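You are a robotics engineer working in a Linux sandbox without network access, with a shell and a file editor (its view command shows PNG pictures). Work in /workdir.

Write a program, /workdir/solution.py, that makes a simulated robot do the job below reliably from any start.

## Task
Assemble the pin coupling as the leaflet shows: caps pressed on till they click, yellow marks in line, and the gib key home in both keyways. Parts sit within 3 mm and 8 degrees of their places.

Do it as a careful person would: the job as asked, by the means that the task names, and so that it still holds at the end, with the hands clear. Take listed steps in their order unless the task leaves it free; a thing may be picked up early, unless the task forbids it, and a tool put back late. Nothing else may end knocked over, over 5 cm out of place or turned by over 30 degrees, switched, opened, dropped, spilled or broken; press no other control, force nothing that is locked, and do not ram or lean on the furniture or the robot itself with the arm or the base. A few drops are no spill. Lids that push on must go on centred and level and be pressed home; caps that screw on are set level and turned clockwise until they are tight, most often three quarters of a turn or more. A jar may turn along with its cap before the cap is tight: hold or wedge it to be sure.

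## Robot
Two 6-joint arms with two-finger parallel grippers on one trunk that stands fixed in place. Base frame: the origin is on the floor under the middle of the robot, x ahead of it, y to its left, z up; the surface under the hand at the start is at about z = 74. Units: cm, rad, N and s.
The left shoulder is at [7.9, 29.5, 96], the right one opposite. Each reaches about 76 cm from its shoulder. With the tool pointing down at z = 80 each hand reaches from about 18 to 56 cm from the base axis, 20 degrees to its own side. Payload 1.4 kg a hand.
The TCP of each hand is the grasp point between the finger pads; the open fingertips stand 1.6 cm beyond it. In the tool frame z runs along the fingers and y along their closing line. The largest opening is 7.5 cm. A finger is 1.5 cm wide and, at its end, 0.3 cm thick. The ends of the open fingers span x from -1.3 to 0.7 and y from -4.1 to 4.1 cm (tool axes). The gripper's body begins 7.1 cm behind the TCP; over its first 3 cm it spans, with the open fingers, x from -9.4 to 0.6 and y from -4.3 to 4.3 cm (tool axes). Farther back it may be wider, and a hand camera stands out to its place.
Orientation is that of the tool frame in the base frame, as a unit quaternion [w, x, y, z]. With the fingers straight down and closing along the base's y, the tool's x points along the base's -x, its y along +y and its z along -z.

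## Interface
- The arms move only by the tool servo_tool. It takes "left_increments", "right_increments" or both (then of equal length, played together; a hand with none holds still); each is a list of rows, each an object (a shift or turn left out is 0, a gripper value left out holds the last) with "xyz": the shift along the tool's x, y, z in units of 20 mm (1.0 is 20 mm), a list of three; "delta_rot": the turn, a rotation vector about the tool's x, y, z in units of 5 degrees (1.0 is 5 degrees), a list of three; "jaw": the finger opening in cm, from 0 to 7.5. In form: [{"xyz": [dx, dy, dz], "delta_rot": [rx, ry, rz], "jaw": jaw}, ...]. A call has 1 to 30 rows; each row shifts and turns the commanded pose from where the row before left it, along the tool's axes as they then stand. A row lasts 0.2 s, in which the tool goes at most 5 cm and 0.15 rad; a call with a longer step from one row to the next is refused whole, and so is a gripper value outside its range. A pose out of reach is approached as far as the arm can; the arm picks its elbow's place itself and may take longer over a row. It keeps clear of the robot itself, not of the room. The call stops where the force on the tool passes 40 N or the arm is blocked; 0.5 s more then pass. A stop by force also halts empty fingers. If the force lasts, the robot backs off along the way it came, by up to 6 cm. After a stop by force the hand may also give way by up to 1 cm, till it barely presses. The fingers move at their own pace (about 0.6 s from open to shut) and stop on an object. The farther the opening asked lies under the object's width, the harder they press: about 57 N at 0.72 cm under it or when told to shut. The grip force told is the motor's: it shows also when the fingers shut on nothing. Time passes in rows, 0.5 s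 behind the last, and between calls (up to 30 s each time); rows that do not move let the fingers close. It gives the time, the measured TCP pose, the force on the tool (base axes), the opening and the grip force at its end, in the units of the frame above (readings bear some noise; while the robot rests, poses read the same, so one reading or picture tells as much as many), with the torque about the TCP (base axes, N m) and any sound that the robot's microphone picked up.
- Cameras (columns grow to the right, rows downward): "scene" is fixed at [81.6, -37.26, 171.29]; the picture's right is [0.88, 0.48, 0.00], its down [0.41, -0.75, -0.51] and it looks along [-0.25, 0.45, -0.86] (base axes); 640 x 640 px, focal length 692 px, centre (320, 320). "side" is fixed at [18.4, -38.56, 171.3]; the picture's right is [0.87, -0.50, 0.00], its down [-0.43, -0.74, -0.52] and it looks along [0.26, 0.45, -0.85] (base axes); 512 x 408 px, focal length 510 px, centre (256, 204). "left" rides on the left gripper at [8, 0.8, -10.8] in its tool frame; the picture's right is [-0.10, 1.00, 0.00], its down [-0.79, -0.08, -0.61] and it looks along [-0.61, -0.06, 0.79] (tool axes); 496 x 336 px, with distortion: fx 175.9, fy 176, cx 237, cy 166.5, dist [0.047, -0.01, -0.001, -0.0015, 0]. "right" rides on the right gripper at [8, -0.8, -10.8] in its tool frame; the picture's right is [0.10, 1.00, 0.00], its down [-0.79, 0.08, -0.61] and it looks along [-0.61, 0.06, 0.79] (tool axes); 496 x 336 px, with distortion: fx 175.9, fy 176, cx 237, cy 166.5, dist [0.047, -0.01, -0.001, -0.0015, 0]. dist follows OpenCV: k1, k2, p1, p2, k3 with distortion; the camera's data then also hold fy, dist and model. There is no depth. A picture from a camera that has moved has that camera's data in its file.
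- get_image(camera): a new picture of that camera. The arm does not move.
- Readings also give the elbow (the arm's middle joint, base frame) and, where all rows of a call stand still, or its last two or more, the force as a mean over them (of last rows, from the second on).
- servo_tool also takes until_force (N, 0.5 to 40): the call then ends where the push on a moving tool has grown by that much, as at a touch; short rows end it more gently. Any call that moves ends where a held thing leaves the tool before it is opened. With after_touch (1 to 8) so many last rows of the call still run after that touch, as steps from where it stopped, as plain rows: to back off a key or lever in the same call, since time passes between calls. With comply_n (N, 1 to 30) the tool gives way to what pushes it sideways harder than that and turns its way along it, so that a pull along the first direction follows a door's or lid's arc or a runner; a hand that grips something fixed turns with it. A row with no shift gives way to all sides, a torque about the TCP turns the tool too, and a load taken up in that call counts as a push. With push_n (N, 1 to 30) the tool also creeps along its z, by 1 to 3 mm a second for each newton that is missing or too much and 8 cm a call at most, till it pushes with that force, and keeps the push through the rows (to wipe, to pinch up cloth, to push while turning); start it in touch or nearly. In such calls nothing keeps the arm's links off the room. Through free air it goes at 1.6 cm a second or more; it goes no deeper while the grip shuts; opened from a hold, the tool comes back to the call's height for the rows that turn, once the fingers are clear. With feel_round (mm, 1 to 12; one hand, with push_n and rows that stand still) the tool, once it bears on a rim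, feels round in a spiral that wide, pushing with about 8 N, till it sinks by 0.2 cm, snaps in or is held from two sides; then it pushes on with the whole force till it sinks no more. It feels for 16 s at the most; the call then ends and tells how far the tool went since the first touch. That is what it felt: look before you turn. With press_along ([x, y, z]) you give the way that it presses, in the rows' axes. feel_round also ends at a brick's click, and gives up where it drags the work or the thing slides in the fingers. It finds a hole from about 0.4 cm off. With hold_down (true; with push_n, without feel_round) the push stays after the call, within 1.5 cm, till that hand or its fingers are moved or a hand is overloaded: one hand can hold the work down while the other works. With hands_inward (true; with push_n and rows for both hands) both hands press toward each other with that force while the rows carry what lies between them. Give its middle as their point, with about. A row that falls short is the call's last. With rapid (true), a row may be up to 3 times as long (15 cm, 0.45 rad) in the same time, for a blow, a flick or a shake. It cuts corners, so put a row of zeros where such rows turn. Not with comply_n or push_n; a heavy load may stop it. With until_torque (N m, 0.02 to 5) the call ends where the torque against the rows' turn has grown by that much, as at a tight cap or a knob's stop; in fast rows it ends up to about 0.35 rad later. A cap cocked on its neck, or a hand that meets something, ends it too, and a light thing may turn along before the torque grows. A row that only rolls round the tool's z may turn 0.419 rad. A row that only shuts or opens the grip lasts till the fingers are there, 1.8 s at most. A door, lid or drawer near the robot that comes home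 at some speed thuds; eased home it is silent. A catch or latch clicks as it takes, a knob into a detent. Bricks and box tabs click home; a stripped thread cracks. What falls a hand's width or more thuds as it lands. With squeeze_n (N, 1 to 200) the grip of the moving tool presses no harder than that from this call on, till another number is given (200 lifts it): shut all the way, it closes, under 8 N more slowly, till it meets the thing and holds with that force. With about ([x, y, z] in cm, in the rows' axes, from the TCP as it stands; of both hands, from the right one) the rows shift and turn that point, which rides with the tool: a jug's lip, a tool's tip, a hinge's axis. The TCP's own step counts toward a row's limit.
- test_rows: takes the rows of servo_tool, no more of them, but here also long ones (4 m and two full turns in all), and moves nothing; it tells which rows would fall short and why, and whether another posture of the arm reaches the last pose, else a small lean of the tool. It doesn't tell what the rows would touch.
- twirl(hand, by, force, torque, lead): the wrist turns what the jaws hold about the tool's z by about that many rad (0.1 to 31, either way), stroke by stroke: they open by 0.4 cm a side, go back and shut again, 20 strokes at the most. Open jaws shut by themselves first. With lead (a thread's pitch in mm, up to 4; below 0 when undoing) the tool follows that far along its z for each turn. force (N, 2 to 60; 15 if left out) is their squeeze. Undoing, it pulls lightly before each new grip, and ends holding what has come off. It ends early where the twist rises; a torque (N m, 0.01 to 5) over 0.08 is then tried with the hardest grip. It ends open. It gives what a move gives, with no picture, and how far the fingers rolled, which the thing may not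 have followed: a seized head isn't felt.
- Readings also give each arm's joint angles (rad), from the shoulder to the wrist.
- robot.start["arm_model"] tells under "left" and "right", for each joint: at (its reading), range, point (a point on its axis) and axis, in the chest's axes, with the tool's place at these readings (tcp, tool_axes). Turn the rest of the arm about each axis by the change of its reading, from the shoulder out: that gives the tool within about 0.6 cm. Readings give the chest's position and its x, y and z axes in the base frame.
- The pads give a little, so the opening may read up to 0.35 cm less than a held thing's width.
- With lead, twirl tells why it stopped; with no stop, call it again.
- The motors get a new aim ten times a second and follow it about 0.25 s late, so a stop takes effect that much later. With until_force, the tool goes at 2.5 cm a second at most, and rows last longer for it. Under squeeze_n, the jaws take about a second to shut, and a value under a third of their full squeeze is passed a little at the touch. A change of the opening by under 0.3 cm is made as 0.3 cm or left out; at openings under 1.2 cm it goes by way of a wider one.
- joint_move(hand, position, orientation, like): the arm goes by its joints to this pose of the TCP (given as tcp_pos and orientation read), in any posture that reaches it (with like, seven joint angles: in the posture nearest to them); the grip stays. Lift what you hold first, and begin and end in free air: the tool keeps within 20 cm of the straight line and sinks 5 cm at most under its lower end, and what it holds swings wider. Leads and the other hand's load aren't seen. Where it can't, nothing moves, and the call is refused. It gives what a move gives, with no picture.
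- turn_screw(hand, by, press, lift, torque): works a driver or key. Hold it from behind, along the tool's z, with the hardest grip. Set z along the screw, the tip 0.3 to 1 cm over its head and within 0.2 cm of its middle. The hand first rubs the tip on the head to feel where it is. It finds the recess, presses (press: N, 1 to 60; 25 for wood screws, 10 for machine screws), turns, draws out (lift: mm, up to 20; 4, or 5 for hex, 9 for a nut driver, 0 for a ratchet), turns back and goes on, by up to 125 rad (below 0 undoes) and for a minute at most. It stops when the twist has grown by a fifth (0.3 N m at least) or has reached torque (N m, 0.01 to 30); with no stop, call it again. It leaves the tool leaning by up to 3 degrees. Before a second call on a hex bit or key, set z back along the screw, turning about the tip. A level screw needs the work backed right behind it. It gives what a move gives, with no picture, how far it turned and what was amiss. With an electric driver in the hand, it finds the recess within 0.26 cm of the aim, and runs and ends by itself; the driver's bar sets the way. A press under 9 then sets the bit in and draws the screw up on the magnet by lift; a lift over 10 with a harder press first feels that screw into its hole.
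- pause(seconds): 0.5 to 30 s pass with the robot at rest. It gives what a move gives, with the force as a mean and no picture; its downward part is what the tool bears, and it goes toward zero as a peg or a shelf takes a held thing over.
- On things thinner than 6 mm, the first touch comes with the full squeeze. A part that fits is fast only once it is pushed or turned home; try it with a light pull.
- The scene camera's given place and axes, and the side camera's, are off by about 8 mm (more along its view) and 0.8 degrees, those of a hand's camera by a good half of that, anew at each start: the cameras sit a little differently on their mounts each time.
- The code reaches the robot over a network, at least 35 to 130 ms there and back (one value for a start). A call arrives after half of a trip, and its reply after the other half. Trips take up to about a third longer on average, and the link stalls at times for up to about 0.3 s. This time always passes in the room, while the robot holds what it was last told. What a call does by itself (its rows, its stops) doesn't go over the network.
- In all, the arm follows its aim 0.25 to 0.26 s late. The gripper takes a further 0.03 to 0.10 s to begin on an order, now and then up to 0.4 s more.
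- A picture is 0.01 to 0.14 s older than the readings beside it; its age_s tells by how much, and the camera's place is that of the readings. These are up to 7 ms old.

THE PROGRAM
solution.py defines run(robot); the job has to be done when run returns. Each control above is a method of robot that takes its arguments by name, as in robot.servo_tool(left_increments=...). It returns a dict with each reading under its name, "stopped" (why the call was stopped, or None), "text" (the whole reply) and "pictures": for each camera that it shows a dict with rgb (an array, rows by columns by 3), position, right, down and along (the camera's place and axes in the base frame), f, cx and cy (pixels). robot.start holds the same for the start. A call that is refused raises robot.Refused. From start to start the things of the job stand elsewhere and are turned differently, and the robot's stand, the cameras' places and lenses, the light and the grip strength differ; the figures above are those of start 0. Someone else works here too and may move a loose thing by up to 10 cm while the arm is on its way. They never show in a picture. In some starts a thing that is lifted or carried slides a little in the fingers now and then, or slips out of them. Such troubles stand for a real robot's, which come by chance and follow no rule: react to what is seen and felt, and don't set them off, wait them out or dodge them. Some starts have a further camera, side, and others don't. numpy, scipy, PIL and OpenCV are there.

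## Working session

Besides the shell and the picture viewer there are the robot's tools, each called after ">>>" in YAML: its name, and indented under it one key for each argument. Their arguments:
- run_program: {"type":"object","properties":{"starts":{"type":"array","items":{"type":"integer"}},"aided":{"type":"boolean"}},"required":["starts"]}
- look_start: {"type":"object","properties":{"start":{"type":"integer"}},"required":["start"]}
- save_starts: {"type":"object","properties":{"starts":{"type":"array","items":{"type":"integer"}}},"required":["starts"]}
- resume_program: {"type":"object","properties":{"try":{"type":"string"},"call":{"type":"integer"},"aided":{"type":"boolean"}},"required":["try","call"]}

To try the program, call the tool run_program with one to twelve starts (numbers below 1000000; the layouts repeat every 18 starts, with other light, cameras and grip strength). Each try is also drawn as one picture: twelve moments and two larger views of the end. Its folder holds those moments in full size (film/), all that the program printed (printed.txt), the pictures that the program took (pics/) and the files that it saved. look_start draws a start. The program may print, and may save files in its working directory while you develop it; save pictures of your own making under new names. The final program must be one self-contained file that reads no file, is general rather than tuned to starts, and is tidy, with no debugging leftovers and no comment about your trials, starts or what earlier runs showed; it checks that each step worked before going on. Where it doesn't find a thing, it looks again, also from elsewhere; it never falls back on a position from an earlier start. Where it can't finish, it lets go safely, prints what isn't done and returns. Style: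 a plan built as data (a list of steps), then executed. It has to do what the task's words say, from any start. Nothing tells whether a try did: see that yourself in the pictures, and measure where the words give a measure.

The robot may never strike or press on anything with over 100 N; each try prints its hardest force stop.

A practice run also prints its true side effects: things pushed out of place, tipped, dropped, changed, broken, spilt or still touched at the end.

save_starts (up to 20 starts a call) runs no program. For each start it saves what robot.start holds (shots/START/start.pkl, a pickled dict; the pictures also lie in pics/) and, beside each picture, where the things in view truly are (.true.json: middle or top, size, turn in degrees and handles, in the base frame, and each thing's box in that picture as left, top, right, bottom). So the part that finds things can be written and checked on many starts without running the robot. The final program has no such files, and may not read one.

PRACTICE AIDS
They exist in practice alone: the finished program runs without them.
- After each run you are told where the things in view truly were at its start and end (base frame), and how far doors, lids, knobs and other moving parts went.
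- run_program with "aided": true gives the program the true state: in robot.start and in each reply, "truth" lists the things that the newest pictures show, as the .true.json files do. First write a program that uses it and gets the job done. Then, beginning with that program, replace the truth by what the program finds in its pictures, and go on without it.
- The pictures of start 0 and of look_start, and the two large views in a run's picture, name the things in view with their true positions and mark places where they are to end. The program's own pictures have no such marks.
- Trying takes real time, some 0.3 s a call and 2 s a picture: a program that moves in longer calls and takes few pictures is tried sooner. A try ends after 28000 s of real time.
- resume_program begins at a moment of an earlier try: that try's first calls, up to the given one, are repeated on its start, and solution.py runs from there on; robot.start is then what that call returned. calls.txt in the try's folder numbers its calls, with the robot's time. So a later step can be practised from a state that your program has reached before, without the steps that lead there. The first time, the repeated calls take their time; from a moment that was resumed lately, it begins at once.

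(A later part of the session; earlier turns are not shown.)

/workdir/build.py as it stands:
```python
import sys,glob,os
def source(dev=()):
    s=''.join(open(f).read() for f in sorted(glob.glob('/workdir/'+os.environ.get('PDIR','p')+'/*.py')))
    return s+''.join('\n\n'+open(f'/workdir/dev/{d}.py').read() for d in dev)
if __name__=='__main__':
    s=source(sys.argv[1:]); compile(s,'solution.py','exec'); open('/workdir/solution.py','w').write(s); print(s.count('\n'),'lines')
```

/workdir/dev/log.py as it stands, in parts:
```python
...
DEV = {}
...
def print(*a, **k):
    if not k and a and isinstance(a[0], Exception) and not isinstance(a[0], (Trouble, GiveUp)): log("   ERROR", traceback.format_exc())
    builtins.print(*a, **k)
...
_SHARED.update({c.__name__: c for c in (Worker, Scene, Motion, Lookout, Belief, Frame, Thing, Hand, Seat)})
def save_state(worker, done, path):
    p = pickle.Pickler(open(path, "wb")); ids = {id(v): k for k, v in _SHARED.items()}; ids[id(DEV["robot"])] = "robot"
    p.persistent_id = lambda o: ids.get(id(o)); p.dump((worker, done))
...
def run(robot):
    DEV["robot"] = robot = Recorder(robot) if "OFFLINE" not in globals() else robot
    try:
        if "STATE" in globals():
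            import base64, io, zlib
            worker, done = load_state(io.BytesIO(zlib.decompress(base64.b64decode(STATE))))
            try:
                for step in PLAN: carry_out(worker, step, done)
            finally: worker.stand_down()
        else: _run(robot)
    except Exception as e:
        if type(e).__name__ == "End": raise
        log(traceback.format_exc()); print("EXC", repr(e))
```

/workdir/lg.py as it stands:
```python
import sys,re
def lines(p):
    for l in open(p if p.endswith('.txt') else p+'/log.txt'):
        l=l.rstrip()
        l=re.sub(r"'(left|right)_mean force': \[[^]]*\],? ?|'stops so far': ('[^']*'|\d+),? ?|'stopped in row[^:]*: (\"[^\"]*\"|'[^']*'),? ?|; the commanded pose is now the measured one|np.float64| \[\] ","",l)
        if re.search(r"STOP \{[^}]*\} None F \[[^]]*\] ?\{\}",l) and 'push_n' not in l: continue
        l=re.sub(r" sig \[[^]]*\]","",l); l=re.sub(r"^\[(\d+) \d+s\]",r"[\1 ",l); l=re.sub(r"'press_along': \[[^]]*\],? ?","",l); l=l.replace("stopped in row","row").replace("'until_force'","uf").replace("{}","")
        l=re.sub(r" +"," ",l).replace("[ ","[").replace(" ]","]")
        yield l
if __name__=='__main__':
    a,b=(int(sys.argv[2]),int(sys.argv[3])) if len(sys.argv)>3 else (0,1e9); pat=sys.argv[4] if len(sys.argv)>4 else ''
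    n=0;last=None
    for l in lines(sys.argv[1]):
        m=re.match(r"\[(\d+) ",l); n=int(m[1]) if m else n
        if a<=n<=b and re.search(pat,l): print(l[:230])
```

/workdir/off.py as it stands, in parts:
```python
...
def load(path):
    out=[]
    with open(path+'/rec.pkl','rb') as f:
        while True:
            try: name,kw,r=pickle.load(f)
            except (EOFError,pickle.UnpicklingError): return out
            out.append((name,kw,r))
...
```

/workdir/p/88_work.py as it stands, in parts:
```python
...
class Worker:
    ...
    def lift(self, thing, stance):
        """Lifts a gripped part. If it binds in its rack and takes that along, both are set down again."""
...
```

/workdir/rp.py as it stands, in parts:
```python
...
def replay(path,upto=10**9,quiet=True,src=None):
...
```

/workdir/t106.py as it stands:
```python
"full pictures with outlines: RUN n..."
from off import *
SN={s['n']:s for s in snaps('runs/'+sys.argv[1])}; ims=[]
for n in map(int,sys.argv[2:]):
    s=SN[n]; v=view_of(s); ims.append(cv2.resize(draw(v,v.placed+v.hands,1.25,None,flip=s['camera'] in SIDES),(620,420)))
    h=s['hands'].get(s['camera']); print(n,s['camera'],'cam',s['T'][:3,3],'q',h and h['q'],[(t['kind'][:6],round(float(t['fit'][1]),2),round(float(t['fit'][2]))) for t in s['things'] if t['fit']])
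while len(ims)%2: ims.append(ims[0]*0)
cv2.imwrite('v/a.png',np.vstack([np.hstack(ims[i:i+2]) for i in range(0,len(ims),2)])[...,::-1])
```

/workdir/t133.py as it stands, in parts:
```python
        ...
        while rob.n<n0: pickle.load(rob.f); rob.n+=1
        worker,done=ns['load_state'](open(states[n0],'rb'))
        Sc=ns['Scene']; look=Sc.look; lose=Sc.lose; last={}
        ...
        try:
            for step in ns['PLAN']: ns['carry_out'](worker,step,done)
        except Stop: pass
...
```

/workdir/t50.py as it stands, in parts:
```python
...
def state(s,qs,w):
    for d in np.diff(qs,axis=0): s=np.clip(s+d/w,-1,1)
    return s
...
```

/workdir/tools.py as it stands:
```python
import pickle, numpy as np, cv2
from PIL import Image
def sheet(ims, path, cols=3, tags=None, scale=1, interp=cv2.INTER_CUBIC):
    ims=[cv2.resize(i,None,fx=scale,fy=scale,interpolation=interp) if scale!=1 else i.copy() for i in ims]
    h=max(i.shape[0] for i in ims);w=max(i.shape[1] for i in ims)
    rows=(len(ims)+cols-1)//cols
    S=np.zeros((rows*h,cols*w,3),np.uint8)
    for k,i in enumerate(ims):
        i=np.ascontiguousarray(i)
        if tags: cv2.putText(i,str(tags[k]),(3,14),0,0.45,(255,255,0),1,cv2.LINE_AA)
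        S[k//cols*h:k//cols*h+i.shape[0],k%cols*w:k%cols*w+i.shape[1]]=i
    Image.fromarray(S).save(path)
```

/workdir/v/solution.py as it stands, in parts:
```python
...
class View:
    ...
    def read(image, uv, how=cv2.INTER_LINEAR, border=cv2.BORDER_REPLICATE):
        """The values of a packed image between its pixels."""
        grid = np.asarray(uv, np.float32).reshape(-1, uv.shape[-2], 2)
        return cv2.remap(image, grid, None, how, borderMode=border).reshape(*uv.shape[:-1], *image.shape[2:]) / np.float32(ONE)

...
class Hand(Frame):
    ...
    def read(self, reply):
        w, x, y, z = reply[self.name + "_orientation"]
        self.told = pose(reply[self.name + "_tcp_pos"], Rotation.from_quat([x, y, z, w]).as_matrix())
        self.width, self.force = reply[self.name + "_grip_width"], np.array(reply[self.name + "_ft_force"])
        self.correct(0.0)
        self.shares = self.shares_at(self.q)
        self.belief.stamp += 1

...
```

```bash
cd /workdir && sed -i 's/        if "STATE" in globals():/        if "STATE" in globals() and robot.start["clock"] > 5:/' dev/log.py && python3 - <<'EOF'
import base64,zlib
open('/workdir/dev/state.py','w').write('STATE = %r\n'%base64.b64encode(zlib.compress(open('/workdir/runs/020_start151/state_672_gibkey.pkl','rb').read())).decode())
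EOF
python3 build.py rec log snap state && ls -la solution.py && sed -n 670,675p runs/020_start151/calls.txt | cut -c1-160 && timeout 500 python3 -W ignore t10.py 0 2>&1 | tail -5 | cut -c1-200; rm -rf p_021; cp -r p p_021; cp solution.py v/solution_021.py
```

```text
3028 lines
-rw-r--r-- 1 agent agent 640272 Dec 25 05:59 solution.py
670 682.1 s get_image
671 685.6 s servo_tool
672 685.7 s get_image
673 692.8 s servo_tool
674 693.6 s servo_tool
675 693.7 s get_image
0 cpu 16 sim 442 calls 262 pics 294 apart 5.7 []
```

>>> resume_program:
  try: "020_start151"
  call: 672

```text
start 151: the program ran to its end; ended at 741 s after 48 calls; force stops 0; side effects: none; picture: runs/021_start151/film.png
truly, at the start (base frame, cm): drive pin middle [33.1, 25.9, 76.2], turned -53.0 degrees; brass pin washer middle [48.6, 25.8, 76.2], turned -86.0 degrees; rubber buffer middle [49.6, -0.3, 74.8], turned 48.0 degrees; drive pin middle [51.7, 4.9, 76.2], turned -104.0 degrees; brass pin washer middle [48.9, 21.0, 76.2], turned -86.0 degrees; rubber buffer middle [41.1, -13.6, 74.8], turned 69.0 degrees; drive pin middle [42.3, 23.5, 76.2], turned 142.0 degrees; brass pin washer middle [49.3, 16.3, 76.2], turned -86.0 degrees; rubber buffer middle [31.8, -36.4, 74.8], turned -88.0 degrees; drive pin middle [55.8, 27.8, 76.2], turned -74.0 degrees; brass pin washer middle [49.6, 11.5, 76.2], turned -86.0 degrees; rubber buffer middle [37.6, -19.3, 74.8], turned -122.0 degrees; centring piece middle [66.5, 24.7, 75.1], turned 24.0 degrees; upper coupling half middle [54.9, -49.5, 75.7], turned -100.0 degrees; keywayed shaft middle [61.6, -12.5, 77.1], turned -31.0 degrees; gib key middle [68.6, -2.5, 76.5], turned -78.0 degrees
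truly, at the end (base frame, cm): drive pin middle [48.6, -13.3, 80.2], turned -129.0 degrees; brass pin washer middle [48.6, -13.3, 79.9], turned -76.0 degrees; rubber buffer middle [53.4, -8.5, 80.9], turned 51.0 degrees; brass pin washer middle [48.6, -8.5, 79.9], turned -106.0 degrees; rubber buffer middle [53.4, -13.3, 80.9], turned 39.0 degrees; drive pin middle [53.4, -13.3, 80.2], turned 144.0 degrees; brass pin washer middle [53.4, -13.3, 79.9], turned -150.0 degrees; rubber buffer middle [48.6, -13.3, 80.9], turned -59.0 degrees; drive pin middle [48.6, -8.5, 80.2], turned -111.0 degrees; brass pin washer middle [53.4, -8.5, 79.9], turned -105.0 degrees; rubber buffer middle [48.6, -8.5, 80.9], turned -123.0 degrees; centring piece middle [51.0, -10.9, 79.7], turned -24.0 degrees; upper coupling half middle [51.0, -10.9, 81.9], turned -90.0 degrees; keywayed shaft middle [51.0, -10.9, 83.9], turned -93.0 degrees; gib key middle [51.0, -12.3, 83.0], turned -90.0 degrees; red retaining cap middle [48.6, -13.3, 82.3], turned 49.0 degrees
```

```bash
cd /workdir; python3 -W ignore lg.py runs/021_start151 0 100 | cut -c1-220 | head -30; python3 -W ignore t135.py 021
```

```text
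[0 STEP gib key
[0 PICK gib key [68.62 -1.88 74.5] right tilt 60 head 58 open 3.56 cost 4.4
[3 confirm [68.78 -1.52 74.49] rate/sur (0.85, 0.9)
[5 confirm [68.72 -1.6 74.51] rate/sur (0.89, 1.2)
[14 picked w 0.46 grip err mm/deg [-0. 0.81 -1.26 -0.12 -0. -0.]
[16 PUT gib key [51.03 -11.97 81.12] (5.9, 2.5) upper half
[19 watch from [-26.24 8.4 7.71] right tilt 58 head 90
[21 obs off [2.23 -4.57 70.97] lean 0.6 yaw -0.3 upp:0.75/1 gib:0.93/0 | low:0.74/1 upp:0.67/1 gib:0.78/6
[24 obs off [0.34 -0.54 69.7] lean 0.6 yaw -0.2 upp:0.75/3 gib:0.89/0 | low:0.72/1 upp:0.67/0 gib:0.82/1
[27 obs off [0.18 0.14 63.12] lean 0.3 yaw -0.1 low:0.93/0 upp:0.74/4 gib:0.90/0 | low:0.73/0 upp:0.67/0 gib:0.82/1
[30 obs off [0.73 0.5 32.97] lean 0.2 yaw -0.2 low:0.83/1 upp:0.67/20 gib:0.93/1 | low:0.73/1 upp:0.66/0 gib:0.64/6
[31 STOP {uf: 8.0} row 15 (right hand): force F [-1. 0. -1.9]
[33 obs off [-0.24 4.32 7.11] lean 2.3 yaw -0.3 low:0.79/1 upp:0.24/2 gib:0.56/0 | low:0.73/1 upp:0.56/2
[33 insert -> True {'feel': False}
[34 STOP {'push_n': 20, } None F [-1.2 -10. 14.3]
[37 obs off [0.33 6.18 3.58] lean 4.5 yaw -0.6 low:0.71/1 gib:0.54/1 | low:0.74/2 upp:0.42/1
[38 STOP {'push_n': 25, } None F [-6.3 -15.4 20.9]
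[41 obs off [0.12 6.57 3.04] lean 5.6 yaw -0.7 low:0.73/0 gib:0.46/1 | low:0.74/2 upp:0.44/1
[46 obs off [-0.28 0.33 0.18] lean 0.2 yaw 0.0 upp:0.73/2 gib:0.84/1 | low:0.73/0 upp:0.62/3 gib:0.48/3
[46 judge 1.83 [1.88, 1.51] at [0.28 -0.33 0.18] lean 0
021_start151 key 0.3/1@46 pin 0.0/0@46 was 0.0/0@46 | gib:0.85/2
```

```bash
cd /workdir && cat > t136.py <<'EOF'
"state of 020_start151 right after the key was gripped, and the calls that led there"
import sys,rp,pickle,base64,zlib
from off import np,load
run='runs/020_start151'
ns=rp.replay(run,690,quiet=True); rob=ns['ROBOT']; ns['DEV']['robot']=rob
while rob.n<672: pickle.load(rob.f); rob.n+=1
worker,done=ns['load_state'](open(run+'/state_672_gibkey.pkl','rb'))
class Stop(BaseException): pass
def rise(*a,**k): raise Stop()
g=ns['Worker'].grasp
def grasp(s,t,st): g(s,t,st); print(st.opening,st.lift,rob.n); ns['ST']=st.opening,st.lift; ns['save_state'](worker,done,'v/st.pkl'); raise Stop()
ns['Worker'].grasp=grasp
try:
    for step in ns['PLAN']: ns['carry_out'](worker,step,done)
except Stop: pass
calls=[(name,kw) for n,(name,kw,r) in enumerate(load(run)) if 672<n<=684]
print([c[0] for c in calls])
open('dev/state.py','w').write('STATE = %r\nCALLS = %r\n'%(base64.b64encode(zlib.compress(open('v/st.pkl','rb').read())).decode(),calls)+'''
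_load = load_state
def load_state(f):
    import types
    for name, kw in CALLS: r = getattr(DEV["robot"], name)(**kw)
    worker, done = _load(f); worker.scene.read(r); hand = worker.scene.hands["right"]
    try: worker.lift(hand.held, types.SimpleNamespace(hand=hand, opening=%r, lift=%r))
    except Trouble as e: print(e)
    return worker, done
'''%tuple(map(float,ns['ST'])))
EOF
python3 -W ignore t136.py && python3 build.py rec log snap state && grep -c 'np.float' dev/state.py
```

```text
3.5556349186104046 2.5999999999999996 684
['servo_tool', 'servo_tool', 'get_image', 'servo_tool', 'get_image', 'servo_tool', 'get_image', 'servo_tool', 'get_image', 'servo_tool', 'get_image', 'servo_tool']
3038 lines
0
```

>>> resume_program:
  try: "020_start151"
  call: 672

```text
start 151: the program ran to its end; ended at 786 s after 97 calls; force stops 0; side effects: none; picture: runs/022_start151/film.png
truly, at the start (base frame, cm): drive pin middle [33.1, 25.9, 76.2], turned -53.0 degrees; brass pin washer middle [48.6, 25.8, 76.2], turned -86.0 degrees; rubber buffer middle [49.6, -0.3, 74.8], turned 48.0 degrees; drive pin middle [51.7, 4.9, 76.2], turned -104.0 degrees; brass pin washer middle [48.9, 21.0, 76.2], turned -86.0 degrees; rubber buffer middle [41.1, -13.6, 74.8], turned 69.0 degrees; drive pin middle [42.3, 23.5, 76.2], turned 142.0 degrees; brass pin washer middle [49.3, 16.3, 76.2], turned -86.0 degrees; rubber buffer middle [31.8, -36.4, 74.8], turned -88.0 degrees; drive pin middle [55.8, 27.8, 76.2], turned -74.0 degrees; brass pin washer middle [49.6, 11.5, 76.2], turned -86.0 degrees; rubber buffer middle [37.6, -19.3, 74.8], turned -122.0 degrees; centring piece middle [66.5, 24.7, 75.1], turned 24.0 degrees; upper coupling half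 middle [54.9, -49.5, 75.7], turned -100.0 degrees; keywayed shaft middle [61.6, -12.5, 77.1], turned -31.0 degrees; gib key middle [68.6, -2.5, 76.5], turned -78.0 degrees
truly, at the end (base frame, cm): rubber buffer middle [53.4, -8.5, 80.9], turned 52.0 degrees; rubber buffer middle [53.4, -13.3, 80.9], turned 39.0 degrees; rubber buffer middle [48.6, -13.3, 80.9], turned -58.0 degrees; rubber buffer middle [48.6, -8.5, 80.9], turned -123.0 degrees; upper coupling half middle [51.0, -10.9, 81.9], turned -90.0 degrees; keywayed shaft middle [51.0, -10.9, 83.9], turned -92.0 degrees; gib key middle [51.0, -12.4, 83.0], turned -89.0 degrees; red retaining cap middle [48.6, -13.4, 82.3], turned 48.0 degrees; red retaining cap middle [53.4, -13.4, 82.3], turned 71.0 degrees; red retaining cap middle [48.6, -8.6, 82.3], turned 177.0 degrees; red retaining cap middle [53.4, -8.5, 82.3], turned 132.0 degrees; pin block middle [37.9, 16.0, 75.0], turned -91.0 degrees; washer rail middle [49.1, 18.7, 75.2], turned -86.0 degrees
```

```bash
cd /workdir; python3 -W ignore lg.py runs/022_start151 0 100 | cut -c1-260 | head -40; python3 -W ignore t135.py 022;  python3 -W ignore t106.py 022_start151 14 17 18 2>&1 | tail -3; sed -n 13,20p runs/022_start151/calls.txt
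```

```text
[14 STEP gib key
[14 PUT gib key [37.96 8.97 74.64] (1.4,) pin rack
[17 watch from [0.82 32.87 9.93] right tilt 58 head 0
[19 obs off [0.68 5.41 23.69] lean 1.2 yaw 0.4 low:0.78/4 gib:0.86/0 | low:0.53/1 pin:0.89/9 gib:0.70/4
[22 obs off [1.9 -1.31 23.17] lean 0.9 yaw 0.0 low:0.77/2 pin:0.89/19 gib:0.86/0 | low:0.50/1 pin:0.90/9 gib:0.74/3
[25 obs off [2.01 -0.29 20.16] lean 1.0 yaw -0.2 low:0.76/1 pin:0.89/6 gib:0.81/0 | low:0.51/1 pin:0.88/3 gib:0.75/3
[28 obs off [-0.9 0.03 18.06] lean 0.9 yaw -0.0 low:0.76/1 pin:0.90/3 gib:0.82/0 | low:0.49/1 pin:0.88/3 gib:0.79/3
[29 STOP {uf: 8.0} row 11 (right hand): force F [0.2 2. -0.2]
[31 obs off [3.11 0.37 0.6] lean 2.3 yaw -0.2 low:0.77/0 pin:0.82/9 gib:0.84/0 | low:0.50/2 pin:0.86/16 gib:0.68/1
[31 insert -> True {'feel': False}
[36 obs off [-2.5 -0.17 -0.13] lean 18.3 yaw 2.2 low:0.78/1 pin:0.94/16 gib:0.86/1 | low:0.49/1 pin:0.87/1 gib:0.75/1
[36 judge 1.83 [1.88, 1.68] at [-0.21 2.5 -0.13] lean 18
[36 PICK gib key [37.46 9.03 74.64] right tilt 22 head 1 open 2.0 cost 0.6
[38 confirm [37.43 9.04 74.67] rate/sur (0.88, 1.1)
[40 confirm [37.43 9.05 74.69] rate/sur (0.9, 0.6)
[45 picked w 0.51 grip err mm/deg [0. 0.7 0.25 -0.06 0. 0.]
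[47 PUT gib key [51.03 -11.99 81.13] (5.9, 2.5) upper half
[49 watch from [-31.88 9.58 9.64] right tilt 40 head 90
[51 obs off [-2.33 -0.27 75.89] lean 0.9 yaw -0.3 low:0.73/1 upp:0.78/22 gib:0.94/0 | low:0.74/2 upp:0.60/0 gib:0.73/1
[54 obs off [1.02 0.22 64.74] lean 1.1 yaw -0.2 low:0.76/1 upp:0.76/19 gib:0.97/0 | low:0.73/0 upp:0.60/0 gib:0.71/1
[57 TURNED [-0.08 -2.24 2.7 -8.08 0.02 -0.01]
[57 obs off [0.92 2.6 32.29] lean 8.2 yaw -0.1 low:0.84/1 upp:0.73/5 gib:0.90/1 | low:0.73/0 upp:0.60/0 gib:0.72/0
[60 obs off [-0.44 -0.44 30.61] lean 0.7 yaw 0.0 low:0.82/2 upp:0.74/3 gib:0.82/1 | low:0.73/1 upp:0.57/0 gib:0.60/0
[61 STOP {uf: 8.0} row 5 (right hand): force F [-3.9 -0.1 0.9]
[63 obs off [0.36 -0.91 27.42] lean 1.4 yaw -0.1 low:0.84/1 upp:0.74/3 gib:0.89/0 | low:0.71/0 upp:0.58/0 gib:0.46/0
[64 STOP {uf: 13.0} row 6 (right hand): force F [-4.1 -0.3 -0.9]
[66 obs off [0.39 -0.78 27.21] lean 0.5 yaw -0.2 low:0.84/0 upp:0.73/3 gib:0.93/1 | low:0.73/0 upp:0.58/0 gib:0.53/0
[66 insert -> False {'feel': False}
[69 watch from [-32.08 9.3 9.63] right tilt 33 head 89
[71 obs off [0.18 0.02 68.4] lean 2.8 yaw -0.1 low:0.73/1 upp:0.75/1 gib:0.94/3 | low:0.73/0 upp:0.59/0 gib:0.71/1
[74 obs off [-1.33 -0.84 63.23] lean 1.1 yaw -0.1 low:0.75/1 upp:0.76/3 gib:0.91/2 | low:0.73/0 upp:0.60/0 gib:0.65/1
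[77 obs off [0.31 0.85 64.31] lean 1.2 yaw 0.0 low:0.74/0 upp:0.76/1 gib:0.92/1 | low:0.72/0 upp:0.60/0 gib:0.62/1
[80 obs off [0.08 0.24 30.44] lean 1.0 yaw 0.3 low:0.83/0 upp:0.73/1 gib:0.99/0 | low:0.72/0 upp:0.58/0 gib:0.47/0
[81 STOP {uf: 8.0} row 15 (right hand): force F [-0.9 -1.1 1.6]
[83 obs off [-0.01 1.68 1.35] lean 0.8 yaw 0.1 low:0.85/2 upp:0.56/5 | low:0.72/0 upp:0.54/1
[83 insert -> True {'feel': True}
[84 STOP {'push_n': 20, } None F [-6.1 -6.7 18.4]
[87 obs off [0.03 2.23 1.65] lean 0.6 yaw 0.3 low:0.83/1 upp:0.48/2 | low:0.73/0 upp:0.50/1
[88 STOP {'push_n': 25, } None F [-6.7 -10.2 22.9]
[91 obs off [0.05 2.55 1.47] lean 1.0 yaw 0.1 low:0.86/1 upp:0.49/2 | low:0.73/0 upp:0.48/1
022_start151 key 0.1/0@95 pin 0.1/1@95 was 0.0/0@95 | gib:0.94/2
    s=SN[n]; v=view_of(s); ims.append(cv2.resize(draw(v,v.placed+v.hands,1.25,None,flip=s['camera'] in SIDES),(620,420)))
      ~~^^^
KeyError: 17
13 20.4 s get_image
14 23.1 s servo_tool
15 23.2 s get_image
16 25.3 s servo_tool
17 25.4 s get_image
18 28.1 s servo_tool
19 28.1 s get_image
20 29.8 s servo_tool
```

```bash
cd /workdir && cat > t137.py <<'EOF'
"the recorded lift of 020_start151 with the present code"
import sys,rp,pickle,types
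from off import np,source
run='runs/020_start151'
ns=rp.replay(run,690,quiet=False,src=source(['rec','log'])); rob=ns['ROBOT']; ns['DEV']['robot']=rob
while rob.n<684: pickle.load(rob.f); rob.n+=1
worker,done=ns['load_state'](open('v/st.pkl','rb')); hand=worker.scene.hands['right']
nx=rob.next
def next_(w,k):
    if rob.n<686: last[0]=nx(w,k) if w!='get_image' else last[0]; return last[0] if w!='get_image' else nx(w,k)
    print(w,{a:(len(b),np.sum([x.get('xyz',[0,0,0]) for x in b],0)*2,b[0].get('jaw')) if 'incr' in a else b for a,b in k.items()}); return last[0]
last=[None]; rob.next=next_
try: worker.lift(hand.held,types.SimpleNamespace(hand=hand,opening=3.5,lift=2.6))
except ns['Trouble'] as e: print('trouble',e)
print([t.kind.name for t in worker.scene.things if t.state!='seated'],worker.scene.lost)
EOF
python3 -W ignore t137.py | cut -c1-200; python3 build.py rec log snap; cp solution.py v/solution_021.py; rm -rf p_021; cp -r p p_021
```

```text
servo_tool {'right_increments': (12, array([3.14, 0.19, 1.83]), None), 'until_force': 14.0}
[686 702s]    STOP {'until_force': 14.0} None F [ 1.8  0.7 -1. ] [] {'taken': ''}
[686 702s]    forget key rack [67.22  4.43 73.98]
[686 702s]    forget gib key [68.3  -1.92 77.46]
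servo_tool {'right_increments': (1, array([0, 0, 0]), 3.5)}
[686 702s]    STOP {} None F [ 1.8  0.7 -1. ] [] {'taken': ''}
servo_tool {'right_increments': (5, array([-2.67, -0.08, -1.43]), None)}
[686 702s]    STOP {} None F [ 1.8  0.7 -1. ] [] {'taken': ''}
servo_tool {'right_increments': (5, array([-2.29, -0.05, -1.24]), None)}
[686 702s]    STOP {} None F [ 1.8  0.7 -1. ] [] {'taken': ''}
servo_tool {'right_increments': (5, array([-2.28, -0.05, -1.24]), None)}
[686 702s]    STOP {} None F [ 1.8  0.7 -1. ] [] {'taken': ''}
[686 702s]    TROUBLE the gib key binds in its rack
trouble the gib key binds in its rack
['lower half', 'leaflet', 'pin rack', 'washer rack'] [array([68.13, -2.26, 75.  ])]
3025 lines
```

```bash
cd /workdir && ls -la solution.py && cmp solution.py v/solution_021.py && ls runs | tail -5 && df -h . | tail -1
```

```text
-rw-r--r-- 1 agent agent 156015 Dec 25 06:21 solution.py
020_start157
020_start158
020_start159
021_start151
022_start151
/dev/vda        252G   28G   54G  34% /
```

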